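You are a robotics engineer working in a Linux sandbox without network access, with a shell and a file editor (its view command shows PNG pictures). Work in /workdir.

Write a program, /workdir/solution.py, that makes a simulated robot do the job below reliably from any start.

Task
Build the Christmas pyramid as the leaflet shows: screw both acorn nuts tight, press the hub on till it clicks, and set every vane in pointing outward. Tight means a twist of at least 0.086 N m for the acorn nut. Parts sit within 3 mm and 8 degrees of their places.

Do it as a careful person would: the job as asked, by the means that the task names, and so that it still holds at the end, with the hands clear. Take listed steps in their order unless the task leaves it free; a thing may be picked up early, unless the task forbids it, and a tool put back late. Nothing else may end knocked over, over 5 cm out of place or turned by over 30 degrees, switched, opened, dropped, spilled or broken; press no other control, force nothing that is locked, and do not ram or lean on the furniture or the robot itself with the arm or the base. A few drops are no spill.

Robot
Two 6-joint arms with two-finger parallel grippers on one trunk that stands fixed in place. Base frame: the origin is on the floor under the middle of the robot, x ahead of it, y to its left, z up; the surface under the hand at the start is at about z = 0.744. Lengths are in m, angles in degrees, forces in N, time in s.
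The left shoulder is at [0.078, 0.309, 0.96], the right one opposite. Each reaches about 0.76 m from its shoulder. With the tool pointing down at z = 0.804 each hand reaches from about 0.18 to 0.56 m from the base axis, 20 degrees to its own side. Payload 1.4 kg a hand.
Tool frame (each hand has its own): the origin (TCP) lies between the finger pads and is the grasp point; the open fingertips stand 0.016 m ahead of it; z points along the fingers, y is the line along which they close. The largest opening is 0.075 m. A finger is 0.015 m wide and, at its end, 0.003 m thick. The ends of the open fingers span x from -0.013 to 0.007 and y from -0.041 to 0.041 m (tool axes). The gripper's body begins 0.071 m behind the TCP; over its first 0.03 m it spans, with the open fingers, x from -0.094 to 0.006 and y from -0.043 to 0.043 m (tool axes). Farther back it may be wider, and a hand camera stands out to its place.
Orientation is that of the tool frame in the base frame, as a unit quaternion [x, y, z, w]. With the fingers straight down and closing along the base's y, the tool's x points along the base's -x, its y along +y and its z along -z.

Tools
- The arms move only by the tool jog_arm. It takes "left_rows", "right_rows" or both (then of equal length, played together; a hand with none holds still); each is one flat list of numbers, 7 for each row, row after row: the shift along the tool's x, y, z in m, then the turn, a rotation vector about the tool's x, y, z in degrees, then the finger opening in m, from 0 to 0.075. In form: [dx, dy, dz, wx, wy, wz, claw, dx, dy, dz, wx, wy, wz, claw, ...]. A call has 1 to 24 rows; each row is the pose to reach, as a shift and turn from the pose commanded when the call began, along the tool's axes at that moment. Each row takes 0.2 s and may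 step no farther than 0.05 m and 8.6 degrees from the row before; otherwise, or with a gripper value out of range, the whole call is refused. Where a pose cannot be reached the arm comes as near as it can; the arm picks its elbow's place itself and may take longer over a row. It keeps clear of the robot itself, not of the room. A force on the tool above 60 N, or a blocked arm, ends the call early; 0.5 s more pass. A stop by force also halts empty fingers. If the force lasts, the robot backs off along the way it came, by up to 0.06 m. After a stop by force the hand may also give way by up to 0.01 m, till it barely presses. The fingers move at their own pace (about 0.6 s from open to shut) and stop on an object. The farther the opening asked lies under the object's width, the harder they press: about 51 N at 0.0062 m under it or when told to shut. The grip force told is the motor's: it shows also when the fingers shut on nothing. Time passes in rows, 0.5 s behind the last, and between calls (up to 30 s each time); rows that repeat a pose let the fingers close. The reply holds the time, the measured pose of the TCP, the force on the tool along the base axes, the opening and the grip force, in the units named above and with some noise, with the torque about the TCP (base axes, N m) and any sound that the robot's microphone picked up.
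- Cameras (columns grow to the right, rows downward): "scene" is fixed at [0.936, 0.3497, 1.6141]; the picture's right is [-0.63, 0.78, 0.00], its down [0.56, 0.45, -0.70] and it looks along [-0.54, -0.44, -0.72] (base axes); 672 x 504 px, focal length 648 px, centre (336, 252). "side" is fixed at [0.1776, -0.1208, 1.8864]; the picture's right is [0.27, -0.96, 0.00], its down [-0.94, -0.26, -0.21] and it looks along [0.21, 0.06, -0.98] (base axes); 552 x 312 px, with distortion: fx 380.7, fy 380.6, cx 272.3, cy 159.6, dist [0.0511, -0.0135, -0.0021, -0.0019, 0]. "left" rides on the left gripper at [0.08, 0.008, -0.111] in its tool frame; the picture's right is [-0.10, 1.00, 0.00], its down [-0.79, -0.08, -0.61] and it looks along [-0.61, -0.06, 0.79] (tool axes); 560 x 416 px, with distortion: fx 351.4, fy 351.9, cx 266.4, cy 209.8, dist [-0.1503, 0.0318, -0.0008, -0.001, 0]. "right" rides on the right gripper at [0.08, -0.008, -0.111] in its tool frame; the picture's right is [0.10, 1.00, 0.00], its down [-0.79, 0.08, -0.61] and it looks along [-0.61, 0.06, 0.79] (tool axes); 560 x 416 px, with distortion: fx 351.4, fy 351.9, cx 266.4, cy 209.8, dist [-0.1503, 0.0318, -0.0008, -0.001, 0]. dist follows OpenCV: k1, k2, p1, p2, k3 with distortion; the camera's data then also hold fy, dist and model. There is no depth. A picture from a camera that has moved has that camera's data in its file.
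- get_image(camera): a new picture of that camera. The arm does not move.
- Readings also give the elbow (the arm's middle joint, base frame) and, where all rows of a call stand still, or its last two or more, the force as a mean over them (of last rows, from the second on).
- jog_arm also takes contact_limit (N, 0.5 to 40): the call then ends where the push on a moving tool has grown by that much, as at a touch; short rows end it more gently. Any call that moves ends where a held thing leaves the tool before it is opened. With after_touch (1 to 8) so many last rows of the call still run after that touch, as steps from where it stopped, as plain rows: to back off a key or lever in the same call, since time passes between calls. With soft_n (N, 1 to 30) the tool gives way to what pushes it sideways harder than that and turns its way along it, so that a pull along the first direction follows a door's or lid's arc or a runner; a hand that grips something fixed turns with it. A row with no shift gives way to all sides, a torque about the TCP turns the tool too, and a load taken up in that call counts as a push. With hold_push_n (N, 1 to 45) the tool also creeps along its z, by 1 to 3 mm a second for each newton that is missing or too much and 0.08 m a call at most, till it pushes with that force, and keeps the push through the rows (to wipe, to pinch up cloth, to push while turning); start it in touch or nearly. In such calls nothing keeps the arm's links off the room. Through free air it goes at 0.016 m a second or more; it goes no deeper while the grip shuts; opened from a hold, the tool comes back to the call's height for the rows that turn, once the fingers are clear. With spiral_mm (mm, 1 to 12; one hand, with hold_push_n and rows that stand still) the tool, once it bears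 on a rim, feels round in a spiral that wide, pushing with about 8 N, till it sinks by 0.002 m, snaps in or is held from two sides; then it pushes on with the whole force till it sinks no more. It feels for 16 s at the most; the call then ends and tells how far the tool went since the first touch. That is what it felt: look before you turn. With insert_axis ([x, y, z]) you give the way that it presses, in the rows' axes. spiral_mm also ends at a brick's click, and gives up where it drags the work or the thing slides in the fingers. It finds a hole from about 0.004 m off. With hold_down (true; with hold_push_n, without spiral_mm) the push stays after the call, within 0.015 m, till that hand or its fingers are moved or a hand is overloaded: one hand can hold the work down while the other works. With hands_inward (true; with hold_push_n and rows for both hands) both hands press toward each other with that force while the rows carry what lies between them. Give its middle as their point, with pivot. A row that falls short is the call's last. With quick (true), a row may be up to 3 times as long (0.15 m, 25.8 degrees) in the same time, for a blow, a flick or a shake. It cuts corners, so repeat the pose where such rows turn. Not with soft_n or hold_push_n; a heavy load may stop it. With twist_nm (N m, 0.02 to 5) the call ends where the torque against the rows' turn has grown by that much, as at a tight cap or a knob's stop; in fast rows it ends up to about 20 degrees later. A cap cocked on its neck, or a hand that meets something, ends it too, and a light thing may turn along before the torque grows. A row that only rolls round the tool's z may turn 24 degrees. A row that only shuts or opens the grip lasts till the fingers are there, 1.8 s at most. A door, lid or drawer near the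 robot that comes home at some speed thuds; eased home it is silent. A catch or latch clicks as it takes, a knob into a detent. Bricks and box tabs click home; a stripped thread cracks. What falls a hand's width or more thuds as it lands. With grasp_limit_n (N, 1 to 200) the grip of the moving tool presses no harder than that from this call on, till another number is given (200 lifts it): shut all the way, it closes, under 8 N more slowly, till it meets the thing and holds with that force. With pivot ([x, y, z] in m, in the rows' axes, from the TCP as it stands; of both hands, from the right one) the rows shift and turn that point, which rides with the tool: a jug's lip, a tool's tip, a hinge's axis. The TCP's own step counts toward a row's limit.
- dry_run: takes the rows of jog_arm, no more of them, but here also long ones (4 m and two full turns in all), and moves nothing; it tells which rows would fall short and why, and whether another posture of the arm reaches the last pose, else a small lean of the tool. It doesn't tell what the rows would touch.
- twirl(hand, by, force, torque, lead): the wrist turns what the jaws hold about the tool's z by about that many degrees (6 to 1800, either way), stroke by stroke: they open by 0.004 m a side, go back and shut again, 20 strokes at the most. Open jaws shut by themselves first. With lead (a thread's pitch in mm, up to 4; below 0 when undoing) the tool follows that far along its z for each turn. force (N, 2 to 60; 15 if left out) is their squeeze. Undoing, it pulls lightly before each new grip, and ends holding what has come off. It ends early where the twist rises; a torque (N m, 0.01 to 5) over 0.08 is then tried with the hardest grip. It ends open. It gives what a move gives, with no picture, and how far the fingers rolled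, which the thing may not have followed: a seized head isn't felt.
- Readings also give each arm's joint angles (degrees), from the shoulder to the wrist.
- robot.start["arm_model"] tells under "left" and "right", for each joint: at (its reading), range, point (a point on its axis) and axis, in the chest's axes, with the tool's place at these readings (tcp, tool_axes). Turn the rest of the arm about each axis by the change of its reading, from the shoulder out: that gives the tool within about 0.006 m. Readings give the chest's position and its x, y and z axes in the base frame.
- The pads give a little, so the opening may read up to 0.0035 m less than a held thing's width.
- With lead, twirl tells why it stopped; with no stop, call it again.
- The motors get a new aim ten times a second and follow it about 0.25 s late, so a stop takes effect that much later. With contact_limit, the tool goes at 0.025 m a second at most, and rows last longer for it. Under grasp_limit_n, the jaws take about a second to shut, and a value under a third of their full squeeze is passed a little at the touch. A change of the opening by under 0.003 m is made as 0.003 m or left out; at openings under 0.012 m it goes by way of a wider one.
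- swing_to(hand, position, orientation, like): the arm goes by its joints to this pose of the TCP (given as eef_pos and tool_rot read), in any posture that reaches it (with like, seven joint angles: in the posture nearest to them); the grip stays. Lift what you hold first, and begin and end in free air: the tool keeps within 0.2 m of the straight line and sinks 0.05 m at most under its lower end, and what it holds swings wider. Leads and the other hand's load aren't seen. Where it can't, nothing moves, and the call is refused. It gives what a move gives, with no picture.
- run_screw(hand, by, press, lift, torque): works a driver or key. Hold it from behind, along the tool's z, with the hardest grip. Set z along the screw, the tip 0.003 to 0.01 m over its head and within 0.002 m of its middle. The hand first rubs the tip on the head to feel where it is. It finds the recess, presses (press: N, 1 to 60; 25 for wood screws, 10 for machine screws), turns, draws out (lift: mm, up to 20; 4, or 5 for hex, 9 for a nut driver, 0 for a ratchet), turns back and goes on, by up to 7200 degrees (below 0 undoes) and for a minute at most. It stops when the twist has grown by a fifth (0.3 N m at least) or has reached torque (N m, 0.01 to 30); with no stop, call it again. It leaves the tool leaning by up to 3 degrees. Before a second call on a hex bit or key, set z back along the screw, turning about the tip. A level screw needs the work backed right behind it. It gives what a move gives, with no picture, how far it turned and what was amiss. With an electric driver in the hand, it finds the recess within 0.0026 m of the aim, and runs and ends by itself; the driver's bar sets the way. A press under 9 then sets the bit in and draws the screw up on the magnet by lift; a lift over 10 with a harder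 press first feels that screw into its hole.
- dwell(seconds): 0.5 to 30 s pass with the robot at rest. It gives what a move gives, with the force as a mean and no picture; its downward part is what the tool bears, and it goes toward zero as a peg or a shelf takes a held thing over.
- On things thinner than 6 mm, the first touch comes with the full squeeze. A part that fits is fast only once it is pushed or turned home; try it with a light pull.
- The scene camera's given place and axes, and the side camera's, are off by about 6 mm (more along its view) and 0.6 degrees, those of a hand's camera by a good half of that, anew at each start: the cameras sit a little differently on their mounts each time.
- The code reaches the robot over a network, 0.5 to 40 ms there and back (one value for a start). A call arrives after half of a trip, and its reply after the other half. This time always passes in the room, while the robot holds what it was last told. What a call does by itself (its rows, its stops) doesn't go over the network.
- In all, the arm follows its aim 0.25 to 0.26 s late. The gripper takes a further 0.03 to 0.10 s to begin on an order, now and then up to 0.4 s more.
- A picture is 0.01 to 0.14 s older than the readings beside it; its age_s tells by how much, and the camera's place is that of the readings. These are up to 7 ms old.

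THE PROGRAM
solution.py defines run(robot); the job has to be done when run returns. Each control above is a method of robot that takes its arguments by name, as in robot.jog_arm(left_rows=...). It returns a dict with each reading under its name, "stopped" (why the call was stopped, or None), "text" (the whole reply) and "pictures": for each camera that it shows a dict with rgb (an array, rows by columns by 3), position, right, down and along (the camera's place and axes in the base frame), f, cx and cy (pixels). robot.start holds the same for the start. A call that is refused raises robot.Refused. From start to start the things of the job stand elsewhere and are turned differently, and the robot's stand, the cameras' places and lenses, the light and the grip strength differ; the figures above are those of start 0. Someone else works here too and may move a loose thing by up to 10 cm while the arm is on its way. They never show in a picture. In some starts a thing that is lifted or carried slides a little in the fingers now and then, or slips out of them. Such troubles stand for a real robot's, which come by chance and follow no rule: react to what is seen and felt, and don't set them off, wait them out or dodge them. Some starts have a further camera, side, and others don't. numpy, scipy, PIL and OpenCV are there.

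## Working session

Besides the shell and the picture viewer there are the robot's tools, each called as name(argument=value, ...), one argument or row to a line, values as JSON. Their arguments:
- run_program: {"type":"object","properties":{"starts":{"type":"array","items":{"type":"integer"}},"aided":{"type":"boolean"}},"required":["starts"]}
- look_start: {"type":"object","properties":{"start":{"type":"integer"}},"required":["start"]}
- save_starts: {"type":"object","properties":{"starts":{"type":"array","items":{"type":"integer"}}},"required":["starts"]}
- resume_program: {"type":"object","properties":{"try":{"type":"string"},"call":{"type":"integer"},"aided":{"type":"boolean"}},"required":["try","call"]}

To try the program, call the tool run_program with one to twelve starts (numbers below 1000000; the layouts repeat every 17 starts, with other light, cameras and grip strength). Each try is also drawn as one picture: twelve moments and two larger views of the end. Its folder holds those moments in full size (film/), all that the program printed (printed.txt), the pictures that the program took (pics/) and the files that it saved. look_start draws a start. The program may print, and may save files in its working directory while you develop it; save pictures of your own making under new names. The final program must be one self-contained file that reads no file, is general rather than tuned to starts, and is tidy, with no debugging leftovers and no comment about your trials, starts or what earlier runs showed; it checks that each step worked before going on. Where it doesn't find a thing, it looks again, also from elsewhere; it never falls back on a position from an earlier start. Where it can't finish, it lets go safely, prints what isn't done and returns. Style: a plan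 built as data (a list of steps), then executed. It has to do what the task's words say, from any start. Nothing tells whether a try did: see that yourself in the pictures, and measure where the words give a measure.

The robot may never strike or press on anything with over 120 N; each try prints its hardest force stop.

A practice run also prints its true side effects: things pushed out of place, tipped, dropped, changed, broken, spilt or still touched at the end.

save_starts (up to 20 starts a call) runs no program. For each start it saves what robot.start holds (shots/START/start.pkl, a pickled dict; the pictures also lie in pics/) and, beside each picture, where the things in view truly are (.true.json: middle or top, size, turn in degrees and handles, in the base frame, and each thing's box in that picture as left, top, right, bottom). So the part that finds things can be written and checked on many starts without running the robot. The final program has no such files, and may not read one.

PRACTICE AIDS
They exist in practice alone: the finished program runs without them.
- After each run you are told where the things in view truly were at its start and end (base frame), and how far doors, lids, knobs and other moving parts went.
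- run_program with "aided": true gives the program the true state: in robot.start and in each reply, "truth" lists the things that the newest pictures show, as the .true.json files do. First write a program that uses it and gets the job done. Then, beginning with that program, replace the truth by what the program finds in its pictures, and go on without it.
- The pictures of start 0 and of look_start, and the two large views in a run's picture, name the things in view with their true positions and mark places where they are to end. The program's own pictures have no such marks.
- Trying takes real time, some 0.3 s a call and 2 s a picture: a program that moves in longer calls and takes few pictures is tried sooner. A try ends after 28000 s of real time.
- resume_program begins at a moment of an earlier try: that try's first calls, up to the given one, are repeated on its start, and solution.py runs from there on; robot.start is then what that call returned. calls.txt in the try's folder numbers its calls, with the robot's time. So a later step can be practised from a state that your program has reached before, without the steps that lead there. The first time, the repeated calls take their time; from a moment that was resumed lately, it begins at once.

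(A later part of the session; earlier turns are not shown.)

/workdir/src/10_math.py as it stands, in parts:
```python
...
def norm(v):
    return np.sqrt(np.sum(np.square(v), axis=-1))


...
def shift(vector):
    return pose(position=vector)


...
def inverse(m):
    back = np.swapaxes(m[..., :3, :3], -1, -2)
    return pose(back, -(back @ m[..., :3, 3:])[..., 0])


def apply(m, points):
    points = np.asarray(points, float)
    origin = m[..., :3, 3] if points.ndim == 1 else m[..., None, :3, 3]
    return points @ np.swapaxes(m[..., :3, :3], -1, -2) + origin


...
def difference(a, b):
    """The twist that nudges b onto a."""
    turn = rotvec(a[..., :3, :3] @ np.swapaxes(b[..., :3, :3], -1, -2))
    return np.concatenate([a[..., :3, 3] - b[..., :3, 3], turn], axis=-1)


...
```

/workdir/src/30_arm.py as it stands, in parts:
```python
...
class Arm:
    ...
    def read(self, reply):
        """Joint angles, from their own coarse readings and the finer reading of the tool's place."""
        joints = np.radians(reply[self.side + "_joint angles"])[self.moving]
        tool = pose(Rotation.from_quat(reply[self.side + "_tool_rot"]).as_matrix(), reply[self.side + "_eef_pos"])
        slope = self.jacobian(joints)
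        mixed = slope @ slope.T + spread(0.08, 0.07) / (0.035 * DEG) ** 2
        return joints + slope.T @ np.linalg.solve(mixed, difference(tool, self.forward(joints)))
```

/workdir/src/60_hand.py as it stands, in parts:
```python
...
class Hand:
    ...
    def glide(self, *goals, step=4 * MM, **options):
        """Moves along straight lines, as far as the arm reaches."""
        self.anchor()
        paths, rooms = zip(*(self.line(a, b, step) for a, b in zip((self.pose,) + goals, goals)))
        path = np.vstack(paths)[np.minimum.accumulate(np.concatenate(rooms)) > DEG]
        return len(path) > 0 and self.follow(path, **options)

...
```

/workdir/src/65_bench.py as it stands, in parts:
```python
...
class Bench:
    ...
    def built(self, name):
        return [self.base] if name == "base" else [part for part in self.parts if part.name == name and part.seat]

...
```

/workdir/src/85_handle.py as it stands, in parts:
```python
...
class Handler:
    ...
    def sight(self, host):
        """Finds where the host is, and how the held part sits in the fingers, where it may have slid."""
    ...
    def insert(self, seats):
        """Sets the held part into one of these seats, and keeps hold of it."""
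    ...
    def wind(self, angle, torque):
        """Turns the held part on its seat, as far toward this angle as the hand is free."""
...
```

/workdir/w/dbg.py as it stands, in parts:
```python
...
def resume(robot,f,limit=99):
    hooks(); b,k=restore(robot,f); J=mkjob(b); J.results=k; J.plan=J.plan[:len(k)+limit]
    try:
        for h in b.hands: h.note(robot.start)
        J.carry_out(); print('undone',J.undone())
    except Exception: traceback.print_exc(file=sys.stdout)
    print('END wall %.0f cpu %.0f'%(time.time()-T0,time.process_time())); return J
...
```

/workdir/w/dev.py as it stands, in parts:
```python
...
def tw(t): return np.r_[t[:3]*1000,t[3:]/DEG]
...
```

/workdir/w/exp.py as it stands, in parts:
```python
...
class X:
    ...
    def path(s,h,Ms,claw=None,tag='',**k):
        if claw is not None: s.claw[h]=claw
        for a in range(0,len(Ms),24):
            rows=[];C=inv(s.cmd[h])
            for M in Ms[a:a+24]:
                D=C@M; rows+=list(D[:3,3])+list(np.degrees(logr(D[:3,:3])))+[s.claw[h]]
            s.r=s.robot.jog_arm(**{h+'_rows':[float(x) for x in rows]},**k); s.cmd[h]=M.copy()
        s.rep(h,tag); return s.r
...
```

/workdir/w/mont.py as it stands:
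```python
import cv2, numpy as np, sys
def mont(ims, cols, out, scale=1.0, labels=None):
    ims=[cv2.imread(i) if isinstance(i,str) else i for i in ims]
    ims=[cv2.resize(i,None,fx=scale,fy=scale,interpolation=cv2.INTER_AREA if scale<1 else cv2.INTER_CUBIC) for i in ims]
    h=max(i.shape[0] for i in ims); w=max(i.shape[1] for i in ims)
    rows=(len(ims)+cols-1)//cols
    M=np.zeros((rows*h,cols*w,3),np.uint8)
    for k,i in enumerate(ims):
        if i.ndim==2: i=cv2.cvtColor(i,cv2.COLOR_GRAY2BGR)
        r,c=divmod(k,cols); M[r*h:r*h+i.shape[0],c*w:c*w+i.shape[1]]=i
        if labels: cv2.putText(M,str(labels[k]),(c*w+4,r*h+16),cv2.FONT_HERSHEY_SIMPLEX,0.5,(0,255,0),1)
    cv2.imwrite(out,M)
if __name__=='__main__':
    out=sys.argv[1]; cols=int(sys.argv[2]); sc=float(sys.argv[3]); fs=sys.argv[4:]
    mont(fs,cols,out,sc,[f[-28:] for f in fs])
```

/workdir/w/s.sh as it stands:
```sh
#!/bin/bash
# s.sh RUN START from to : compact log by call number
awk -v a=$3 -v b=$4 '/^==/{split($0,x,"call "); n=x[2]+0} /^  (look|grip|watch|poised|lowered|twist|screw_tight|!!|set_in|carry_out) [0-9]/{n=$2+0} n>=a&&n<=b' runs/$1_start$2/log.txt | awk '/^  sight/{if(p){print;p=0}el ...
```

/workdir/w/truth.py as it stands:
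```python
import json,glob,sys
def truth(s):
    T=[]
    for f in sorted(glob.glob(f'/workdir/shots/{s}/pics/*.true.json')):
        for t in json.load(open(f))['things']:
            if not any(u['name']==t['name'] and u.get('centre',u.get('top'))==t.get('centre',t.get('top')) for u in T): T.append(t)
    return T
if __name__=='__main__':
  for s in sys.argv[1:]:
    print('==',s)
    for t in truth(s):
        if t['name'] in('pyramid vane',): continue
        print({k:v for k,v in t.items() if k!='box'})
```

```bash
cd /workdir; cat > w/nl.py <<'EOF'
import sys,glob,re
for run in sys.argv[1:]:
    for d in sorted(glob.glob(f'runs/{run}_*')):
        try: L=open(d+'/log.txt').read().splitlines()
        except: continue
        on=False
        for i,l in enumerate(L):
            if l.startswith('=='): on='set in nut' in l
            if on and 'choose take' in l: ch=' '.join(l.split()[3:4]+l.split()[-4:-2])
            if on and 'poised' in l: p=re.sub(r'\s+',' ',l[l.index('['):l.index(']')+1])
            if on and 'lowered' in l:
                print(d[5:],ch,p,re.sub(r'\s+',' ',l)[:110])
EOF
python w/nl.py 047 048 049 050 051 052 053 055 > /tmp/nl.txt; wc -l /tmp/nl.txt; grep False /tmp/nl.txt; grep 055 /tmp/nl.txt | cut -c1-150
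```

```text
79 /tmp/nl.txt
053_start132 L lean 21 [-0.1 -0.6 2.4 0. -0. -0.1]  lowered 388 False [ 2. -1. 2.9 -0.6 -0.8 0. ] w 21.8 g 17.0 F [ 3.2 -2.7 1.8] T [ 0. 0.03 -0.02]
053_start134 L lean 35 [-0.2 0.2 -1.6 0. 0. -0. ]  lowered 492 False [ 3.4 -2.2 3.5 -0.6 -0.7 -0. ] w 21.9 g 16.5 F [0.2 0.6 0.7] T [0. 0.01 0.01]
055_start142 L lean 42 [-0.4 0.1 0.1 0. 0.1 -0.1]  lowered 525 False [ 1.7 -2.2 3.5 -0.5 -0.9 0. ] w 21.8 g 16.0 F [-1.3 0.8 0.2] T [ 0. -0.01 -0.02]
055_start159 L lean 42 [ 0.2 -0.3 0.5 -0.2 -0.1 0.1]  lowered 536 False [ 1.9 -1.3 6.5 -0.7 -0.9 -0.1] w 22.0 g 15.8 F [-2.4 2.8 -1.3] T [-0.03 -0.05 0.01]
055_start159 R lean -58 [-0.1 -0. -1.4 -0.2 -0.3 0.2]  lowered 660 False [ 1.3 1.9 5.6 0.6 -0.7 -0. ] w 21.8 g 16.5 F [2.2 0.5 1.3] T [ 0. -0.05 0.02]
055_start159 R lean -58 [-0.3 -0. -1.6 0. -0. 0.2]  lowered 667 False [-0.3 1.5 4.7 0.6 -0.3 0.1] w 21.8 g 15.6 F [-0.1 0.1 0.3] T [ 0.05 -0.05 0.01]
055_start159 R lean -58 [ 0.1 -0.5 -1.2 -0.1 -0.1 -0. ]  lowered 675 False [ 1.1 0.8 5.1 0.8 -0.6 -0.2] w 21.8 g 16.5 F [1.2 0. 2.3] T [ 0. -0.05 0. ]
055_start159 R lean -58 [ 0.4 -0.1 0.2 -0. -0.2 0.1]  lowered 684 False [ 0.6 2.3 5.1 0.8 -0.5 -0.1] w 21.8 g 16.6 F [2.1 0.6 1.6] T [-0.01 -0.02 0. ]
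055_start159 R lean -58 [-0.2 -0.5 -1.8 -0.1 0. -0.1]  lowered 696 False [ 0.3 1.5 4.8 0.9 -0.4 -0.2] w 21.8 g 15.9 F [3.3 0.9 0.8] T [ 0.02 -0.02 0.02]
055_start159 R lean -58 [-0.9 0.2 -0.8 -0. 0.2 -0.1]  lowered 710 False [ 1.8 2.2 6.3 1. -0.4 0. ] w 21.8 g 16.2 F [ 2.7 -0.5 1.9] T [-0.06 -0.02 -0.01]
055_start159 R lean 35 [-0.4 0.1 -0.9 -0.1 0.2 -0. ]  lowered 746 False [ 1.6 5.3 4.9 1.3 -0.7 0.4] w 22.0 g 15.8 F [ 1. -0.1 1.6] T [ 0.04 -0.01 0.02]
055_start159 R lean 35 [ 0.5 -0.2 -1.1 -0.1 0.3 -0.3]  lowered 754 False [ 1.8 3.8 3.7 1.2 -0.7 0.4] w 21.8 g 15.4 F [-1.8 -0.7 1.3] T [ 0.03 -0.08 0. ]
055_start159 R lean 35 [ 0.1 -0.5 -1.9 0. 0.3 -0.2]  lowered 762 False [ 2.4 1.2 4.2 0.7 -0.7 0.2] w 21.8 g 15.4 F [0.8 0.5 1. ] T [-0.03 -0.04 0.01]
055_start159 R lean 35 [-0.3 -0.5 -1.7 -0.1 0.3 -0. ]  lowered 773 False [ 1.6 2.1 3.2 0.7 -0.7 0.1] w 21.8 g 15.7 F [1.6 0.8 1.7] T [ 0.03 -0.02 -0.02]
055_start136 R lean 14 [ 0.2 0.3 -0.1 0.1 0. -0.1]  lowered 365 True [ 0.6 0.3 0.4 0.1 0. -0. ] w 21.8 g 20.7 F [ 0.9 -0.2 2.9] T [-0.02 0.02 -0.01]
055_start136 L lean 28 [ 0.2 -0.4 -1.3 0. 0.1 -0.1]  lowered 494 True [-0.4 0.4 -0.2 -0.3 -0.1 -0. ] w 22.0 g 19.5 F [-0.8 0.2 1.3] T [ 0. -0.05 0. ]
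055_start137 L lean -28 [ 0.3 -0.1 -1.2 -0.1 -0.1 0. ]  lowered 386 True [ 0.6 -0.2 0.3 -0.1 -0.2 0. ] w 22.0 g 16.9 F [-1.2 0.2 -0.2] T [-0.03 0.03 0
055_start137 L lean 42 [-0. 0.4 -3.1 0.2 0. -0.2]  lowered 582 True [-0.7 0.5 -0.5 -0.1 0.1 -0.1] w 22.0 g 16.4 F [ 1.2 -1. 2.9] T [ 0.07 0. -0.01]
055_start138 L lean -14 [ 0.1 0.1 -0.1 0. -0.1 0. ]  lowered 371 True [-0.2 -0. -0.6 -0. -0.2 0. ] w 22.0 g 17.3 F [0.1 0.4 2.3] T [0. 0.02 0. ]
055_start138 L lean 28 [-0.2 -0.4 1.3 0. 0. -0. ]  lowered 504 True [-0.2 -0.1 -0.3 0. 0. 0. ] w 22.0 g 17.4 F [-1.9 1.3 -0.2] T [-0.02 -0.03 0.02]
055_start139 L lean 14 [ 0.3 -0.5 1.3 -0.1 -0.1 0. ]  lowered 388 True [ 0.2 -0.4 0.6 -0.2 -0. 0. ] w 22.0 g 16.1 F [-1.5 0.9 1.4] T [0. 0. 0.04]
055_start139 L lean 28 [ 0.7 -0.7 5.2 -0.4 -0.4 -0.1]  lowered 519 True [-0.6 1.5 0.6 -0. -0.1 -0.1] w 21.7 g 16.6 F [-1.3 2.1 -0.5] T [-0.05 -0.05 -0
055_start140 R lean 21 [-0.5 0.1 -1.1 0.1 0.2 -0. ]  lowered 395 True [ 1.4 -0.3 -0. -0.1 -0.3 -0.1] w 21.8 g 16.6 F [-0.6 -1.6 1.2] T [ 0.03 -0.02 0.
055_start140 L lean 35 [-0. 0.2 -0.5 0.1 0. 0. ]  lowered 547 True [-0.8 0.6 -0.3 0.1 0.1 -0. ] w 22.0 g 16.5 F [ 0. -0.3 1.1] T [-0.03 -0.04 -0.01]
055_start141 L lean -14 [ 0.1 -0.2 -0.1 -0.1 0. 0.2]  lowered 487 True [-0.2 -1.3 0.1 -0.7 -0. 0.1] w 22.1 g 16.3 F [0. 0.3 3.9] T [ 0.02 0.01 -0.02]
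055_start141 L lean 21 [ 0.1 0.3 -0.1 -0. 0.1 -0.1]  lowered 611 True [ 0.1 1.1 1.4 -0.2 -0.1 0.1] w 21.8 g 16.3 F [0.1 0.8 1.6] T [ 0.01 -0.01 -0.02]
055_start142 L lean 28 [ 0.5 -0.1 0.2 -0.1 -0.1 0.1]  lowered 357 True [-0.6 0.3 -1.9 0.1 0.3 -0.2] w 21.8 g 15.8 F [ 2.8 -1.2 3.3] T [0.05 0.07 0.01]
055_start142 L lean 42 [-0.4 0.1 0.1 0. 0.1 -0.1]  lowered 525 False [ 1.7 -2.2 3.5 -0.5 -0.9 0. ] w 21.8 g 16.0 F [-1.3 0.8 0.2] T [ 0. -0.01 -0.02]
055_start142 L lean 42 [-1.8 1.6 -2.8 0.4 0.5 0. ]  lowered 548 True [-1.1 0.9 -1.6 0.2 0.4 -0. ] w 21.8 g 16.0 F [ 1.6 -0.4 2.1] T [0.03 0.03 0. ]
055_start143 L lean 42 [-0. 0.3 0.5 0.1 0.1 0. ]  lowered 410 True [-0.9 1.4 -0.4 -0. 0.1 0.2] w 21.8 g 19.1 F [-0.9 0.7 1.1] T [ 0.01 -0.04 -0.01]
055_start143 R lean 7 [-0.5 0.1 0.4 -0.1 0.2 -0.1]  lowered 551 True [-0.8 0.3 0. 0. -0. -0.1] w 21.8 g 19.5 F [0.5 0.2 4.5] T [0.03 0.03 0.01]
055_start144 L lean 35 [-0.2 0.7 2.6 -0. -0. 0.1]  lowered 356 True [-0.2 -0.2 -0.6 0. 0. -0. ] w 21.9 g 15.7 F [-0.2 -0.6 2.4] T [-0.02 -0.01 0. ]
055_start144 L lean 35 [-0.1 -0.4 6.1 -0.1 -0.3 -0.2]  lowered 366 True [ 0.4 -0.6 -0.9 -0.1 -0.2 0. ] w 21.9 g 15.9 F [-1.1 1.6 0.5] T [-0.03 -0.06 0
055_start144 R lean 46 [-0.1 -0.1 -0.5 -0.1 -0. -0.1]  lowered 589 True [-1.6 0.6 -4. 0.1 0.3 0. ] w 21.9 g 15.9 F [-0.2 -0.1 0.5] T [ 0.04 -0.09 0.01
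055_start145 R lean 35 [-0.4 0.1 -2.1 -0. 0. 0. ]  lowered 423 True [-0.1 0.2 -1.1 -0. -0.1 0. ] w 21.9 g 16.5 F [-0.2 -0.3 2.2] T [ 0.05 -0.01 0. ]
055_start145 R lean 21 [-1.9 -2.7 -3.5 -0.6 0.7 -0.1]  lowered 603 True [-2.3 -2. -1.3 -0.4 0.4 -0.2] w 21.9 g 16.7 F [-1.9 -0.9 -0.7] T [-0.01 -0.05 
055_start146 L lean 84 [ 0.5 -0.1 1.4 -0.4 -0.2 -0. ]  lowered 379 True [-0.3 0.4 -0.5 -0.3 -0.3 -0.1] w 21.9 g 16.6 F [0.9 0.3 2.3] T [-0.01 -0.07 0.
055_start146 L lean 76 [-0.5 0.1 1.5 0.3 0.2 -0.1]  lowered 544 True [ 0.5 -1.8 1.9 -0.6 -0.2 -0.1] w 22.0 g 16.0 F [0.4 0.6 2.8] T [ 0. -0.01 -0.02]
055_start146 L lean 76 [ 0.3 0.2 -0.4 0.2 0.1 -0. ]  lowered 552 True [ 0.8 -0.8 0.4 -0.1 0.1 0.1] w 22.0 g 15.8 F [ 0.3 -1.3 0.6] T [ 0. -0.03 0. ]
055_start146 L lean 76 [-0.1 -0.1 0.7 0.1 0.1 0. ]  lowered 561 True [ 0.4 -0.5 0.1 -0.3 -0.3 0.1] w 22.0 g 15.9 F [-0.5 -0.3 2.5] T [ 0.02 -0.02 0.01
055_start146 L lean 76 [-0.2 -0.5 1.5 0.1 0.1 -0. ]  lowered 569 True [ 0.2 -0.9 -0.9 0.4 0.2 -0.3] w 22.0 g 15.8 F [ 0.1 -0.5 2.6] T [ 0.01 -0.01 0.0
055_start159 L lean 28 [-0.3 0.5 -3.6 0.2 0.3 0.1]  lowered 387 True [-3.6 1.2 -5.2 0.3 1. -0.1] w 22.0 g 16.0 F [0.6 0.3 2.2] T [ 0.04 -0.02 -0.02]
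055_start159 L lean 42 [ 0.2 -0.3 0.5 -0.2 -0.1 0.1]  lowered 536 False [ 1.9 -1.3 6.5 -0.7 -0.9 -0.1] w 22.0 g 15.8 F [-2.4 2.8 -1.3] T [-0.03 -0.05 
055_start159 R lean -58 [-0.1 -0. -1.4 -0.2 -0.3 0.2]  lowered 660 False [ 1.3 1.9 5.6 0.6 -0.7 -0. ] w 21.8 g 16.5 F [2.2 0.5 1.3] T [ 0. -0.05 0.02]
055_start159 R lean -58 [-0.3 -0. -1.6 0. -0. 0.2]  lowered 667 False [-0.3 1.5 4.7 0.6 -0.3 0.1] w 21.8 g 15.6 F [-0.1 0.1 0.3] T [ 0.05 -0.05 0.01]
055_start159 R lean -58 [ 0.1 -0.5 -1.2 -0.1 -0.1 -0. ]  lowered 675 False [ 1.1 0.8 5.1 0.8 -0.6 -0.2] w 21.8 g 16.5 F [1.2 0. 2.3] T [ 0. -0.05 0. ]
055_start159 R lean -58 [ 0.4 -0.1 0.2 -0. -0.2 0.1]  lowered 684 False [ 0.6 2.3 5.1 0.8 -0.5 -0.1] w 21.8 g 16.6 F [2.1 0.6 1.6] T [-0.01 -0.02 0. ]
055_start159 R lean -58 [-0.2 -0.5 -1.8 -0.1 0. -0.1]  lowered 696 False [ 0.3 1.5 4.8 0.9 -0.4 -0.2] w 21.8 g 15.9 F [3.3 0.9 0.8] T [ 0.02 -0.02 0.0
055_start159 R lean -58 [-0.9 0.2 -0.8 -0. 0.2 -0.1]  lowered 710 False [ 1.8 2.2 6.3 1. -0.4 0. ] w 21.8 g 16.2 F [ 2.7 -0.5 1.9] T [-0.06 -0.02 -0.0
055_start159 R lean 35 [-0.4 0.1 -0.9 -0.1 0.2 -0. ]  lowered 746 False [ 1.6 5.3 4.9 1.3 -0.7 0.4] w 22.0 g 15.8 F [ 1. -0.1 1.6] T [ 0.04 -0.01 0.02
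055_start159 R lean 35 [ 0.5 -0.2 -1.1 -0.1 0.3 -0.3]  lowered 754 False [ 1.8 3.8 3.7 1.2 -0.7 0.4] w 21.8 g 15.4 F [-1.8 -0.7 1.3] T [ 0.03 -0.08 0.
055_start159 R lean 35 [ 0.1 -0.5 -1.9 0. 0.3 -0.2]  lowered 762 False [ 2.4 1.2 4.2 0.7 -0.7 0.2] w 21.8 g 15.4 F [0.8 0.5 1. ] T [-0.03 -0.04 0.01]
055_start159 R lean 35 [-0.3 -0.5 -1.7 -0.1 0.3 -0. ]  lowered 773 False [ 1.6 2.1 3.2 0.7 -0.7 0.1] w 21.8 g 15.7 F [1.6 0.8 1.7] T [ 0.03 -0.02 -0.0
```

```bash
cd /workdir; W=130 bash w/s.sh 055 142 518 556; echo ------; W=130 bash w/s.sh 053 132 380 410; echo -----;  W=130 bash w/s.sh 053 134 484 515
```

```text
 look 518 r q 0.76 [-0.3 -0.2 -0.5 0.1 -0.2 -0.1] base [-1.7 -0.5 -0.6] 
 look 519 l q 0.78 [-1.3 -0.6 3. 0 -0.4 0.5] base [0.8 -0.3 0.6] 
 follow pillar [-0.5 0 -0.3 -0.2 0.4 0] [-0.5 -74. 5.7]
 sight nut q 0.76 64 [-0.5 0 0.7 0.1 -0.5 -0.2] 0.58/20 0.74/44
 poised 522 [-0.4 0.1 0.1 0 0.1 -0.1]
 lowered 525 False [1.7 -2.2 3.5 -0.5 -0.9 0] w 21.8
 look 527 r q 0.68 [0.1 -0.2 0 0 0 0] base [-1.1 0.3 -0.9] 
 look 528 l q 0.57 [0.6 1.4 -3.5 0.2 0.5 0] base [7.6 -1.1 4.7] 
 follow pillar [0 -0.9 1. 0.1 0.5 0] [-0.5 -74.9 6.7]
 sight nut q 0.60 70 [-2.8 -0.2 2.9 -0.2 -4.6 0.2] 0.25/25 0.77/45
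 watch 531 2 angle 92 dist 309
 look 532 r q 0.64 [-0.1 -0.5 0 -0.1 0.1 -0.1] base [-7.3 0.9 -5.1] 
 look 533 l q 0.66 [0.4 -2.2 -0.8 0 0 -0.2] base [9. -5.4 4.5] 
 follow pillar [-0.1 0 -0.5 -1.7 -1.9 0] [-0.7 -74.9 6.2]
 sight nut q 0.67 74 [-3.4 -0.3 4.9 0.2 -5.3 -0.2] 0.34/27 0.79/47
 poised 546 [-1.8 1.6 -2.8 0.4 0.5 0]
 lowered 548 True [-1.1 0.9 -1.6 0.2 0.4 0] w 21.8
 look 549 r q 0.68 [0 -0.2 0 0 0 0] base [-8.9 4.9 -3.9] 
 look 550 l q 0.70 [-0.7 -0.9 0.1 0 -0.3 0.1] base [1.5 -0.3 1.7] 
 follow pillar [-0.4 0.3 -0.8 0.8 2.1 0] [-1.1 -74.6 5.4]
 sight nut q 0.71 64 [1.3 -0.2 -2.2 0.7 -2.6 -0.8] 0.43/23 0.70/41
 sits [1.9 -1.6 0.3 -1.8 -3.2 0.1]
 wind 552 j6 -11.4 w 21.8
 look 555 l q 0.77 [-0.6 -0.2 0.5 0 0 -0.1] base [-0.4 -1.3 -2.1] 
 follow pillar [1.1 0.7 0.7 0.4 -1.4 0] [0 -73.9 6.1]
 still_there nut q 0.81 69 [-0.3 0.6 0.4 0.5 -0.6 0]
== screw tight nut attempt 0 call 555 t 1193
 choose turning_hold nut R pose 9 grip 0 yaw 135 lean 46 cost 6.2
------
 watch 381 2 angle 75 dist 310
 look 382 r q 0.81 [-0.2 -0.8 -0.6 0.2 -0.1 -0.1] base [0 0.2 0.1] 
 look 383 l q 0.78 [-0.8 -1.8 -0.3 0 -0.3 0] base [0 -0.4 0] 
 follow pillar [0.1 -0.1 -0.2 0 0.1 0] [0.1 73.9 5.8]
 sight nut q 0.88 69 [-1.9 -0.4 2.5 0.3 -1.8 -0.3] 0.79/24 0.88/45
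 poised 385 [-0.1 -0.6 2.4 0 0 -0.1]
 lowered 388 False [2. -1. 2.9 -0.6 -0.8 0] w 21.8
 look 390 r q 0.81 [-0.1 0 0.1 0 0 0] base [-0.1 0.5 -0.2] 
 look 391 l q 0.77 [0.9 1.2 0.2 0.1 -0.1 0.2] base [-0.6 -1.4 0] 
 follow pillar [0 0 -0.1 0.1 -0.1 0] [0 73.9 5.8]
 sight nut q 0.88 67 [-0.6 -0.2 0.6 0.4 -0.9 -0.2] 0.78/23 0.87/44
 poised 396 [-0.4 0 -3.4 0.2 0.2 0]
 lowered 398 True [-0.1 0.3 1. 0 -0.1 0] w 21.8
 look 399 r q 0.80 [-0.1 -0.1 0.1 0 0 0] base [0.5 1.1 0.2] 
 look 400 l q 0.79 [-0.3 -0.2 -0.1 0 0 -0.1] base [0 -0.8 -0.1] 
 follow pillar [0 0.1 -0.1 0.2 0 0] [0 74.1 5.7]
 sight nut q 0.85 63 [-0.7 -0.1 0.2 0.1 -4. 0] 0.72/24 0.86/39
 sits [-0.5 -0.1 1.2 -0.2 -1.6 0]
 wind 403 j6 -51.8 w 21.8
 look 405 l q 0.83 [2.1 1. 0 0.1 0.3 0.1] base [-0.5 0.3 -0.2] 
 follow pillar [0 -0.1 0.3 -0.1 -0.2 0] [0 73.9 6.]
 still_there nut q 0.81 83 [0.1 0.4 0.4 0.2 -0.7 0]
== screw tight nut attempt 0 call 405 t 888
 choose turning_hold nut R pose 11 grip 0 yaw 150 lean 21 cost 5.7
 look 410 r q 0.76 [-2.7 -2.5 -2.4 -0.3 0.2 -0.4] base [0.3 0.3 0] 
 follow nut [-0.7 1.5 0.1 0 0 0] [-0.6 1.1 139.9]
 jaws 414 w 21.8
-----
 watch 484 2 angle 78 dist 310
 look 485 r q 0.77 [-0.3 0.3 -0.1 0 0 0.1] base [0.5 -0.7 -0.2] 
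 look 486 l q 0.73 [-1.1 -2.3 0.7 0 -0.3 -0.3] base [-0.3 -0.3 0.1] 
 follow pillar [-0.1 0.3 -0.1 0.1 -0.1 0] [-0.1 -73.7 5.9]
 sight nut q 0.83 61 [-0.7 -0.2 1.8 -0.6 -0.6 0.9] 0.82/23 0.84/38
 poised 489 [-0.2 0.2 -1.6 0 0 0]
 lowered 492 False [3.4 -2.2 3.5 -0.6 -0.7 0] w 21.9
 look 494 r q 0.78 [-0.1 -0.1 -0.1 0 0 0] base [0.2 0.2 -0.1] 
 look 495 l q 0.72 [0.4 1.4 -0.7 0.2 0 0.2] base [-0.2 -0.4 0.1] 
 follow pillar [-0.1 -0.1 0 -0.1 0 0] [-0.2 -73.8 5.8]
 sight nut q 0.84 69 [-0.5 0.3 0.8 -0.9 -0.1 1.] 0.80/23 0.85/46
 poised 498 [0.1 -0.4 -1.1 0.1 0 0]
 lowered 500 True [-0.5 1. -0.6 0.1 -0.2 0.1] w 21.9
 look 501 r q 0.77 [0 0 0.1 0 0 0] base [0.1 0.4 -0.5] 
 look 502 l q 0.72 [-0.3 -0.2 1.1 -0.2 -0.1 0] base [0 -0.2 -0.2] 
 follow pillar [0.2 -0.1 0.2 -0.2 -0.2 0] [0 -73.9 6.]
 sight nut q 0.84 55 [0 0.1 -0.2 -0.6 -1.5 0.9] 0.79/19 0.83/36
 sits [0.8 -0.1 0.5 0 -1. 0]
 wind 504 j6 -42.4 w 21.9
 look 507 l q 0.73 [3.2 -1. -3.1 0.4 0.4 -0.1] base [-0.7 0.6 0] 
 follow pillar [0.1 -0.1 0.2 0.4 0.5 0] [0 -74. 6.2]
 still_there nut q 0.73 64 [0 0.8 0.4 0.4 0 0]
== screw tight nut attempt 0 call 507 t 1153
 choose turning_hold nut R pose 9 grip 0 yaw 45 lean 42 cost 6.1
 look 511 r q 0.76 [0.5 1.2 0.3 0.1 0.1 -0.1] base [0.2 -0.3 0] 
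 follow nut [0.1 0.7 0.1 0 0 0] [0.3 0.5 139.9]
 jaws 514 w 21.9
 grip 514 [-0.8 -0.1 1.1 -0.1 0.2 0.2] w 21.9
 screw_tight 515 j6 68.9 w 21.9
```

```bash
cd /workdir; W=130 bash w/s.sh 055 144 348 372; echo ------; W=130 bash w/s.sh 055 146 536 575; echo -----;  W=130 bash w/s.sh 055 145 590 610;  echo -----;  W=130 bash w/s.sh 055 159 378 394
```

```text
 watch 348 2 angle 89 dist 310
 look 349 r q 0.81 [-0.6 0.2 -0.3 -0.1 0.1 -0.1] base [0.4 -0.1 0.2] 
 look 350 l q 0.79 [0.9 -2.7 5.1 -0.6 -0.1 -0.3] base [-0.5 0 0] 
 follow pillar [-0.1 0 0 0 0 0] [-0.2 74.1 5.7]
 sight nut q 0.87 59 [0.5 0 -0.8 0.1 0.3 -0.2] 0.82/17 0.88/42
 poised 354 [-0.2 0.7 2.6 0 0 0.1]
 lowered 356 True [-0.2 -0.2 -0.6 0 0 0] w 21.9
 look 357 r q 0.78 [0.1 0.1 0 0 -0.1 0] base [-0.6 -1. -0.2] 
 look 358 l q 0.79 [0.1 2.6 2.6 -0.2 -0.6 0.3] base [0.6 -0.5 -0.2] 
 follow pillar [-0.2 -0.1 -0.1 0.2 0.3 0] [-0.3 74. 5.6]
 sight nut q 0.86 62 [0.3 0 -0.8 0.1 -1. -0.1] 0.78/18 0.86/44
 SITS NOT [-1.3 4.9 2.6 -0.7 -1.4 0]
 look 360 r q 0.81 [0.2 -0.3 0 0 0 0] base [-0.4 0.3 0.1] 
 look 361 l q 0.78 [-0.9 -2.1 -0.2 0.1 0.4 -0.2] base [0.2 0.6 0.1] 
 follow pillar [0.1 0 0.1 -0.1 -0.3 0] [-0.2 74. 5.7]
 sight nut q 0.89 68 [0.1 0.1 0.1 -0.7 1.4 1.] 0.83/23 0.89/45
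 poised 363 [-0.1 -0.4 6.1 -0.1 -0.3 -0.2]
 lowered 366 True [0.4 -0.6 -0.9 -0.1 -0.2 0] w 21.9
 look 367 r q 0.80 [0 0 0 0 0 0] base [-0.1 -0.4 0.1] 
 look 368 l q 0.80 [-0.5 0.4 1.5 0 -0.3 0.2] base [0.4 -0.2 -0.1] 
 follow pillar [0.1 -0.3 0 -0.3 0 0] [-0.2 73.8 5.6]
 sight nut q 0.85 64 [-0.4 -0.1 0.2 0.6 -2.5 -0.7] 0.75/22 0.87/42
 sits [0 -0.1 0.8 -0.6 -1.8 0]
 wind 370 j6 -20.7 w 21.9
------
 grip 537 [0 -0.7 -0.7 0 0.4 -0.4] w 22.0
 watch 540 1 angle 48 dist 143
 look 541 l q 0.76 [-1.6 -1.3 0.7 0.2 -0.2 0.1] base [0.9 3.5 -1.] 
 follow pillar [-0.1 0 -0.1 0 -0.1 0] [-0.1 -74. 5.9]
 sight nut q 0.79 92 [-1. -0.4 2.4 0.1 2.3 -0.7]
 poised 542 [-0.5 0.1 1.5 0.3 0.2 -0.1]
 lowered 544 True [0.5 -1.8 1.9 -0.6 -0.2 -0.1] w 22.0
 look 545 l q 0.72 [0.1 0.3 -0.5 0.1 0.1 0] base [1.1 -0.1 0.4] 
 follow pillar [0 0.1 0 0.5 -0.4 0] [-0.1 -73.9 5.9]
 sight nut q 0.83 82 [-1.7 -0.3 2.6 0.1 -0.9 -0.9]
 SITS NOT [1.1 -0.6 1.8 -1. -0.8 0]
 look 547 l q 0.75 [-0.2 0 -1.5 0.1 0 0.1] base [0.2 0 -0.3] 
 follow pillar [0 -0.2 0.1 -0.2 -0.1 0] [-0.1 -74. 5.9]
 sight nut q 0.85 92 [-1.1 -0.1 1.8 0.1 0.2 -0.6]
 poised 550 [0.3 0.2 -0.4 0.2 0.1 0]
 lowered 552 True [0.8 -0.8 0.4 -0.1 0.1 0.1] w 22.0
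 look 553 l q 0.73 [0 0 1.1 0 0 0] base [0.9 0.6 0.4] 
 follow pillar [0 0.1 -0.2 0.1 -0.2 0] [-0.1 -74. 5.7]
 sight nut q 0.83 82 [-1.1 -0.1 1.8 0.1 -0.1 -0.4]
 SITS NOT [1.1 -0.8 2. -0.3 0 0]
 look 555 l q 0.76 [0.1 0.4 -1.3 0.1 0.1 0] base [-0.2 -0.4 -0.1] 
 follow pillar [0 0.1 0.1 0 0.2 0] [-0.2 -73.9 5.8]
 sight nut q 0.84 91 [-0.8 0 1.3 0 0.2 0]
 poised 559 [-0.1 -0.1 0.7 0.1 0.1 0]
 lowered 561 True [0.4 -0.5 0.1 -0.3 -0.3 0.1] w 22.0
 look 562 l q 0.74 [0.1 0 1.7 -0.1 -0.1 0] base [0.6 0.3 0.4] 
 follow pillar [0 0.1 -0.1 0.2 0 0] [-0.2 -73.8 5.7]
 sight nut q 0.82 82 [-0.8 -0.1 1.3 0 0.1 0]
 SITS NOT [0.4 -0.1 2.2 -0.7 -0.4 0]
 look 564 l q 0.75 [0 0.1 -1.8 0.1 0.1 0] base [-0.1 -0.2 -0.3] 
 follow pillar [0 -0.2 0.1 -0.2 -0.1 0] [-0.1 -74. 5.8]
 sight nut q 0.85 90 [-0.6 -0.1 1. 0 0.1 0]
 poised 567 [-0.2 -0.5 1.5 0.1 0.1 0]
 lowered 569 True [0.2 -0.9 -0.9 0.4 0.2 -0.3] w 22.0
 look 570 l q 0.70 [-0.1 0 0.8 0 0 0] base [0.8 0.5 0.8] 
 follow pillar [-0.1 0.4 -0.1 0.5 0.1 0] [-0.2 -73.6 5.8]
 sight nut q 0.77 82 [-0.6 0.1 0.9 0 0 0.4]
 sits [-2. -1. 0.2 0.1 0.2 0]
 wind 571 j6 -7.3 w 22.0
 look 574 l q 0.76 [0.3 1.4 0.5 -0.3 0 -0.1] base [-1.4 -3.5 -0.4] 
 follow pillar [-0.1 -0.4 0 -1.5 0 0] [-0.4 -74.1 5.8]
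 still_there nut q 0.77 82 [-0.4 -0.2 0 -0.1 -0.1 0]
== screw tight nut attempt 0 call 574 t 1240
 choose turning_hold nut R pose 8 grip 0 yaw 330 lean 35 cost 6.5
-----
 poised 600 [-1.9 -2.7 -3.5 -0.6 0.7 -0.1]
 lowered 603 True [-2.3 -2. -1.3 -0.4 0.4 -0.2] w 21.9
 look 604 l q 0.78 [-0.1 0.2 0 0 0 0] base [-0.1 0 -0.2] 
 look 605 r q 0.71 [1.1 1.5 2.1 0 -0.2 0] base [-0.3 -0.4 0.2] 
 follow pillar [0.2 0.3 0.1 0.4 -0.5 0] [0.4 74.3 6.3]
 sight nut q 0.87 55 [-1. 0 0 0.7 -7.2 -0.3] 0.74/18 0.83/37
 sits [0.4 0.5 1. 0.9 -1.1 0]
 wind 608 j6 40.4 w 21.9
-----
 watch 378 2 angle 66 dist 310
 look 379 r q 0.78 [-0.1 -1.4 -0.1 0.2 -0.2 -0.1] base [-0.1 0.5 0.1] 
 look 380 l q 0.80 [-0.7 0.1 -5.4 0 0.1 0.1] base [0 -0.9 -0.1] 
 follow pillar [0.2 0.1 0 0 0 0] [0.2 74.1 6.]
 sight nut q 0.82 60 [-2.1 0 2. -0.5 -7. 0.3] 0.78/20 0.85/40
 poised 385 [-0.3 0.5 -3.6 0.2 0.3 0.1]
 lowered 387 True [-3.6 1.2 -5.2 0.3 1. -0.1] w 22.0
 look 388 r q 0.78 [0.1 -0.3 0.2 0 0.1 0] base [-0.3 1.2 0.5] 
 look 389 l q 0.80 [0.9 -0.2 4.3 0 -0.3 0.1] base [-0.3 0 -0.2] 
 follow pillar [0.3 -0.2 0 0.1 -1.2 0] [0.5 74. 5.9]
 sight nut q 0.82 56 [-0.4 -0.1 -0.9 0.7 -8.4 -0.5] 0.62/14 0.84/42
 sits [0.9 0.1 0.2 0.8 -6.5 0.2]
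 wind 391 j6 -52.7 w 22.0
 look 394 l q 0.77 [-1.6 0 1. 0 0.2 0.1] base [0.8 -1. -0.6] 
 follow pillar [-0.6 -0.1 0.2 0.1 1.2 0] [-0.1 73.9 6.1]
 still_there nut q 0.78 76 [-0.1 0.4 0.3 0 0.3 0]
== screw tight nut attempt 0 call 394 t 841
 choose turning_hold nut L pose 9 grip 0 yaw 330 lean 58 cost 6.5
```

```bash
cd /workdir; cat w/dbg.py | head -220; cat w/stub_full.py; cat w/sub.py
```

```text
from harness import *
import harness
T0=time.time(); CUR=[None]
def hooks():
    sys.stdout=open('log.txt','w',buffering=1)
    LO=Bench.locate; PL=Fit.place
    def place(s,*a):
        if sys._getframe(1).f_code.co_name=='locate': CUR[0]=s.quality
        return PL(s,*a)
    def locate(s,hand,view):
        CUR[0]=0; r=LO(s,hand,view); view.quality=CUR[0] if r else 0; return r
    Fit.place,Bench.locate=place,locate
    L=Bench.look
    def look(s,hand):
        b=hand.pose; q0=hand.joints; b0=s.base.pose; su=[p for p in s.parts if p.sure]; v=L(s,hand); v.n=s.robot.n; d=tw(difference(hand.pose,b)); e=tw(difference(s.base.pose,b0))[[0,1,5]]
        print('  look',s.robot.n,hand.side[0],'q %.2f'%v.quality,np.round(d,1),'base',np.round(e,1),'LOOK?' if v.quality<.5 else '',*['DOUBT '+p.name for p in su if not p.sure],*(['creep',np.round((hand.joints-q0)/DEG,2)] if abs(hand.joints-q0).max()>.1*DEG else [])); return v
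    Bench.look=look
    M=Bench.measure
    def measure(s,part,views,*a,**k):
        b=part.local; f=M(s,part,views,*a,**k); who=sys._getframe(1).f_code.co_name
        if who not in('fitted','rummage') and not(who=='still_there' and part.seat is None and(f.quality>.5 or f.count<20)): print('  %s'%who,part.name,'q %.2f'%f.quality,f.count,np.round(tw(difference(part.local,b)),1),*(['%.2f/%d'%(o.support().mean(),len(o.points)) for o in f.outlines] if len(views)>1 else []))
        if who=='pick': snap(s,views[-1])
        return f
    Bench.measure=measure
    F=Bench.follow
    def follow(s,part,views):
        b=part.local; r=F(s,part,views)
        if part in s.parts: print('  follow',part.name,np.round(tw(difference(part.local,b)),1),np.round(part.local[:3,3]/MM,1))
        for v in views: snap(s,v)
        return r
    Bench.follow=follow
    def wrap(cls,name,before=None,after=None):
        f=getattr(cls,name)
        def g(s,*a,**k):
            if before: before(s,*a,**k)
            r=f(s,*a,**k)
            if after: after(r,s,*a,**k)
            return r
        setattr(cls,name,g)
    kp=lambda b,p:'%s %s tilt %.0f'%(p.name,np.round(apply(inverse(b.kit.pose),p.position)/MM),p.tilt/DEG)
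    wrap(Finder,'examine',after=lambda r,s,*a:r[0]>.42 and print('  examine %.2f'%r[0],kp(s.bench,r[1])))
    wrap(Finder,'inspect',lambda s,p,*a:print(' inspect',kp(s.bench,p)),lambda r,s,p,*a:[snap(s.bench,v) for v in r])
    wrap(Finder,'spot',after=lambda r,s,V:[snap(s.bench,v) for v in V])
    def ch(s,p,c):
        who=sys._getframe(2).f_code.co_name; i=np.unravel_index(np.argmin(c),c.shape)
        if who!='pick': print(' choose',who,p.name,'LR'[i[0]],'pose',i[1],'grip',i[2],'yaw',p.kind.yaws[i[3]],'lean',LEANS[i[4]],'cost %.1f'%c.min())
    wrap(Handler,'cheapest',ch)
    wrap(Handler,'squeeze',after=lambda r,s,p,f:st(s.hold.hand,'  grip %d %s'%(s.bench.robot.n,np.round(tw(difference(s.hold.hand.pose,p.pose@s.hold.tool)),1))))
    wrap(Hand,'jaws',after=lambda r,h,o,f=None:f and sys._getframe(3).f_code.co_name!='screw_tight' and sys._getframe(4).f_code.co_name!='screw_tight' and st(h,'  jaws %d'%h.robot.n))
    wrap(Handler,'poise',after=lambda r,s,t:print('  poised',s.bench.robot.n,np.round(tw(difference(s.hold.hand.held.pose,t@s.hold.hand.held.local)),1)))
    wrap(Handler,'lower',after=lambda r,s,t,*a:st(s.hold.hand,'  lowered %d %s %s'%(s.bench.robot.n,r,np.round(tw(difference(s.hold.hand.pose,t)),1))))
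    wrap(Handler,'put_down',lambda s,w:print(' put_down',np.round(apply(inverse(s.bench.kit.pose),w[:3,3])/MM),np.round(w[:3,2],2)))
    def si(r,p,seat,*a):
        d=tw(difference(p.pose,p.home(seat)))
        if norm(d[:3])<25 and(not r or a): print('  sits' if r else '  SITS NOT',np.round(d,1))
    wrap(Part,'sits_in',after=si)
    def fo(r,h,path,free=False,**k):
        who=sys._getframe(2).f_code.co_name
        if who=='twist' or 'twist_nm' in k: st(h,'  %s %d j6 %.1f'%(who,h.robot.n,h.joints[5]/DEG))
    wrap(Hand,'follow',after=fo)
    def step(J,stp,attempt):
        n=J.bench.robot.n; print('==',stp.action,stp.name,'attempt',attempt,'call',n,'t %.0f'%max(h.reply['t'] for h in J.bench.hands),'wall %.0f cpu %.0f'%(time.time()-T0,time.process_time()))
        pickle.dump((J.bench,J.results),open(f'ck_{n}.pkl','wb'))
    for n in('set_in','screw_tight','press_home','check'): wrap(Job,n,step)
    wrap(Handler,'watch',after=lambda r,s,t:print('  watch',s.bench.robot.n,len(s.watchers),'angle %.0f dist %.0f'%(angle_between(*[s.hold.hand.held.position-h.camera.position for h in s.bench.hands])/DEG,norm(s.hold.hand.held.position-s.watchers[0].camera.position)/MM)))
def full(robot,limit=99):
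    hooks(); mp=sol.make_plan; sol.make_plan=lambda:mp()[:limit]
    try: sol.run(Rob(robot))
    except Exception: traceback.print_exc(file=sys.stdout)
    print('END wall %.0f cpu %.0f'%(time.time()-T0,time.process_time()))
def resume(robot,f,limit=99):
    hooks(); b,k=restore(robot,f); J=mkjob(b); J.results=k; J.plan=J.plan[:len(k)+limit]
    try:
        for h in b.hands: h.note(robot.start)
        J.carry_out(); print('undone',J.undone())
    except Exception: traceback.print_exc(file=sys.stdout)
    print('END wall %.0f cpu %.0f'%(time.time()-T0,time.process_time())); return J
def trace():
    S=Hand.send
    def send(s,commands,**k):
        r=S(s,commands,**k); d=tw(difference(s.arm.forward(s.joints),s.command))
        print('   >',s.robot.n,s.side[0],sys._getframe(3).f_code.co_name,len(commands),np.round(s.joints/DEG).astype(int),np.round((commands[-1]-s.joints)/DEG,1),np.round(d[:3],1),'A' if s.adrift else ''); return r
    Hand.send=send
def drops(odds,seed=0,most=1):
    """practice only: opens the fingers somewhere along a carry"""
    rng=np.random.default_rng(seed); F=Hand.follow; G=Rob.__getattr__; plan=[None]
    def follow(s,path,free=False,**k):
        p=s.held
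        if p is not None and 'travel' in [sys._getframe(i).f_code.co_name for i in(1,2)] and len(path)>6 and getattr(p,'drops',0)<most and rng.random()<odds.get(p.name,0):
            p.drops=getattr(p,'drops',0)+1; plan[0]=int(rng.integers(0,min(int(len(path)*.7),18)))
        return F(s,path,free,**k)
    Hand.follow=follow
    def ga(s,k):
        f=G(s,k)
        if k!='jog_arm': return f
        def g(**kw):
            if plan[0] is None: return f(**kw)
            key=[a for a in kw if a.endswith('_rows')][0]; R=np.array(kw[key]).reshape(-1,7); n=min(plan[0],len(R)-1); plan[0]=None
            R=R[:n+3]; R[n:,6]=.075; kw[key]=R.ravel().tolist(); r=f(**kw); r['stopped']='x'; r['text']+=' left the tool'; print('  FORCED DROP row',n); return r
        return g
    Rob.__getattr__=ga
import sys; sys.path.insert(0,'/workdir/w')
import dbg
def run(robot): dbg.full(robot)
import glob
def sub(f,a,b,n=1):
    f=glob.glob(f'/workdir/src/{f}*')[0] if isinstance(f,int) else f
    s=open(f).read(); assert a in s,(f,a); open(f,'w').write(s.replace(a,b) if n==0 else s.replace(a,b,n))
def block(f,a,z,b):
    f=glob.glob(f'/workdir/src/{f}*')[0] if isinstance(f,int) else f
    s=open(f).read(); i=s.index(a); j=s.index(z,i+1) if z else len(s); open(f,'w').write(s[:i]+b+s[j:])
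```

```bash
cd /workdir; cat > solution.py <<'EOF'
import sys; sys.path.insert(0,'/workdir/w')
import dbg
from harness import *
def run(robot):
    L=Handler.lower
    def lower(s,tool,tw_):
        r=L(s,tool,tw_); hand=s.hold.hand; part=hand.held
        pil=min(s.bench.built('pillar'),key=lambda p:norm(p.position-part.position))
        def see(tag):
            s.sight(pil); print('EXP',tag,s.bench.robot.n,np.round(apply(inverse(pil.pose),part.position)/MM,1),'pillar z',round(pil.local[2,3]/MM,1))
        see('lowered %s'%r)
        for k in range(3):
            p0=hand.pose
            s.wind(12*DEG,0.1); print('EXP turned',np.round(tw(difference(hand.pose,p0)),1)); p0=hand.pose
            hand.glide(shift(12*MM*Z)@p0,step=3*MM); see('lifted')
            if apply(inverse(pil.pose),part.position)[2]>.146: break
            hand.glide(p0,step=2*MM)
        raise SystemExit
    Handler.lower=lower
    try: dbg.resume(robot,'055_start159/ck_509.pkl',1)
    except SystemExit: pass
EOF
```

```text
(no output)
```

resume_program(
  try="055_start159",
  call=509,
)

```text
start 159: the program ran to its end; ended at 1201 s after 39 calls; force stops 0; side effects: py nut1 is still touched; picture: runs/056_start159/film.png
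truly, at the start (base frame, m): carousel with spindle middle [0.622, 0.17, 0.835], turned -66.0 degrees; turned angel middle [0.6, 0.419, 0.754], turned 172.0 degrees; turned spruce middle [0.5, 0.375, 0.781], turned 133.0 degrees; turned pillar middle [0.653, 0.267, 0.83], turned -96.0 degrees; turned pillar middle [0.66, 0.326, 0.83], turned -96.0 degrees; cross beam middle [0.372, -0.004, 0.77], turned -96.0 degrees; pyramid vane middle [0.561, -0.206, 0.782], turned -6.0 degrees; pyramid vane middle [0.552, -0.285, 0.782], turned -6.0 degrees; pyramid vane middle [0.543, -0.365, 0.782], turned -6.0 degrees; pyramid vane middle [0.412, -0.189, 0.782], turned -6.0 degrees; pyramid vane middle [0.403, -0.269, 0.782], turned -6.0 degrees; pyramid vane middle [0.394, -0.348, 0.782], turned -6.0 degrees; wax tea light middle [0.377, 0.13, 0.765], turned 150.0 degrees; wax tea light middle [0.42, 0.212, 0.765], turned -96.0 degrees; wax tea light middle [0.428, 0.282, 0.765], turned -96.0 degrees; wax tea light middle [0.54, 0.314, 0.765], turned -150.0 degrees
truly, at the end (base frame, m): carousel with spindle middle [0.53, -0.022, 0.856], turned -60.0 degrees; turned angel middle [0.557, -0.006, 0.805], turned 48.0 degrees; turned spruce middle [0.504, -0.038, 0.805], turned -138.0 degrees; turned pillar middle [0.522, -0.095, 0.834], turned -92.0 degrees; turned pillar middle [0.539, 0.052, 0.834], turned -99.0 degrees; cross beam middle [0.53, -0.021, 0.892], turned -96.0 degrees; pyramid vane middle [0.561, -0.206, 0.782], turned -6.0 degrees; pyramid vane middle [0.552, -0.286, 0.782], turned -6.0 degrees; pyramid vane middle [0.543, -0.365, 0.782], turned -6.0 degrees; pyramid vane middle [0.412, -0.189, 0.782], turned -6.0 degrees; pyramid vane middle [0.403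, -0.269, 0.782], turned -6.0 degrees; pyramid vane middle [0.394, -0.348, 0.782], turned -6.0 degrees; wax tea light middle [0.589, -0.08, 0.777], turned 124.0 degrees; wax tea light middle [0.601, 0.022, 0.777], turned 155.0 degrees; wax tea light middle [0.46, -0.065, 0.777], turned -85.0 degrees; wax tea light middle [0.47, 0.037, 0.777], turned 164.0 degrees
```

```bash
cd /workdir; ls -d runs/05[5-9]* | tail -4; grep -v "^  look\|snap" runs/056_start159/log.txt | cut -c1-170 | tail -40
```

```text
runs/055_start145
runs/055_start146
runs/055_start159
runs/056_start159
== set in nut attempt 0 call 509 t 1125 wall 1557 cpu 1
 choose take nut L pose 0 grip 0 yaw 0 lean -180 cost inf
 choose take nut L pose 0 grip 0 yaw 0 lean -180 cost inf
 inspect nut [ 98. 443. -11.] tilt 0
  examine 0.78 nut [ 97. 430. -11.] tilt 0
 choose take nut L pose 0 grip 0 yaw 315 lean 42 cost 2.0
  pick nut q 0.82 69 [-0.9 -0.2 -0.2 -0.   0.   0. ]
  jaws 523 w 21.8 g 15.3 F [ 3.5  1.4 -0.1] T [0.   0.06 0.03]
  grip 523 [-0.8 -1.   0.7  0.1 -0.2 -0.1] w 21.8 g 15.3 F [ 3.5  1.4 -0.1] T [0.   0.06 0.03]
  watch 528 2 angle 76 dist 309
  follow pillar [-0.3  0.  -0.1  0.1  0.1 -0. ] [ -0.3 -74.    5.9]
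  sight nut q 0.84 60 [-2.9 -0.1  0.7  0.  -1.6 -0. ] 0.80/22 0.84/38
  sight nut q 0.85 57 [-3.3  0.   1.1 -0.1 -3.1  0.1] 0.84/22 0.84/35
  poised 533 [-0.5 -0.1 -2.6  0.1  0.3 -0.1]
  follow pillar [-0.1  0.1 -0.2  0.2  0.4  0. ] [ -0.4 -73.8   5.7]
  sight nut q 0.88 59 [-0.2 -0.   0.1  0.1 -1.  -0. ] 0.82/21 0.88/38
  sight nut q 0.88 59 [-0.4  0.   0.2  0.  -2.1 -0.1] 0.83/21 0.87/38
EXP lowered True 537 [  0.4  -0.1 140.1] pillar z 5.7
  wind 539 j6 34.8 w 21.8 g 15.8 F [-2.8  2.9 -0.8] T [-0.05 -0.03 -0.07]
EXP turned [ 1.  -0.5 -0.3  0.1 -0.1  7.7]
  follow pillar [ 0.4 -0.3  0.2 -0.2 -0.6 -0. ] [ -0.  -74.1   5.9]
  sight nut q 0.82 39 [ 0.1  0.1  0.1 -0.2 -0.8  0.1]
  sight nut q 0.82 37 [-0.6  0.2  0.9 -0.3 -2.6  0.3]
EXP lifted 541 [ -0.1   0.2 140.4] pillar z 5.9
EXP turned [0. 0. 0. 0. 0. 0.]
  follow pillar [-0.   0.  -0.   0.  -0.1 -0. ] [ -0.  -74.1   5.9]
  sight nut q 0.83 39 [-0.   0.1  0.  -0.2 -0.6  0.1]
  sight nut q 0.84 39 [-0.3  0.1  0.3 -0.4 -1.6  0.5]
EXP lifted 544 [ -0.3   0.3 140.5] pillar z 5.9
EXP turned [ 0.  0.  0.  0. -0. -0.]
  follow pillar [-0. -0. -0. -0. -0. -0.] [ -0.1 -74.1   5.8]
  sight nut q 0.84 39 [-0.   0.   0.  -0.1 -0.3  0. ]
  sight nut q 0.84 39 [-0.3  0.1  0.3 -0.3 -1.2  0.3]
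EXP lifted 547 [ -0.4   0.3 140.5] pillar z 5.8
```

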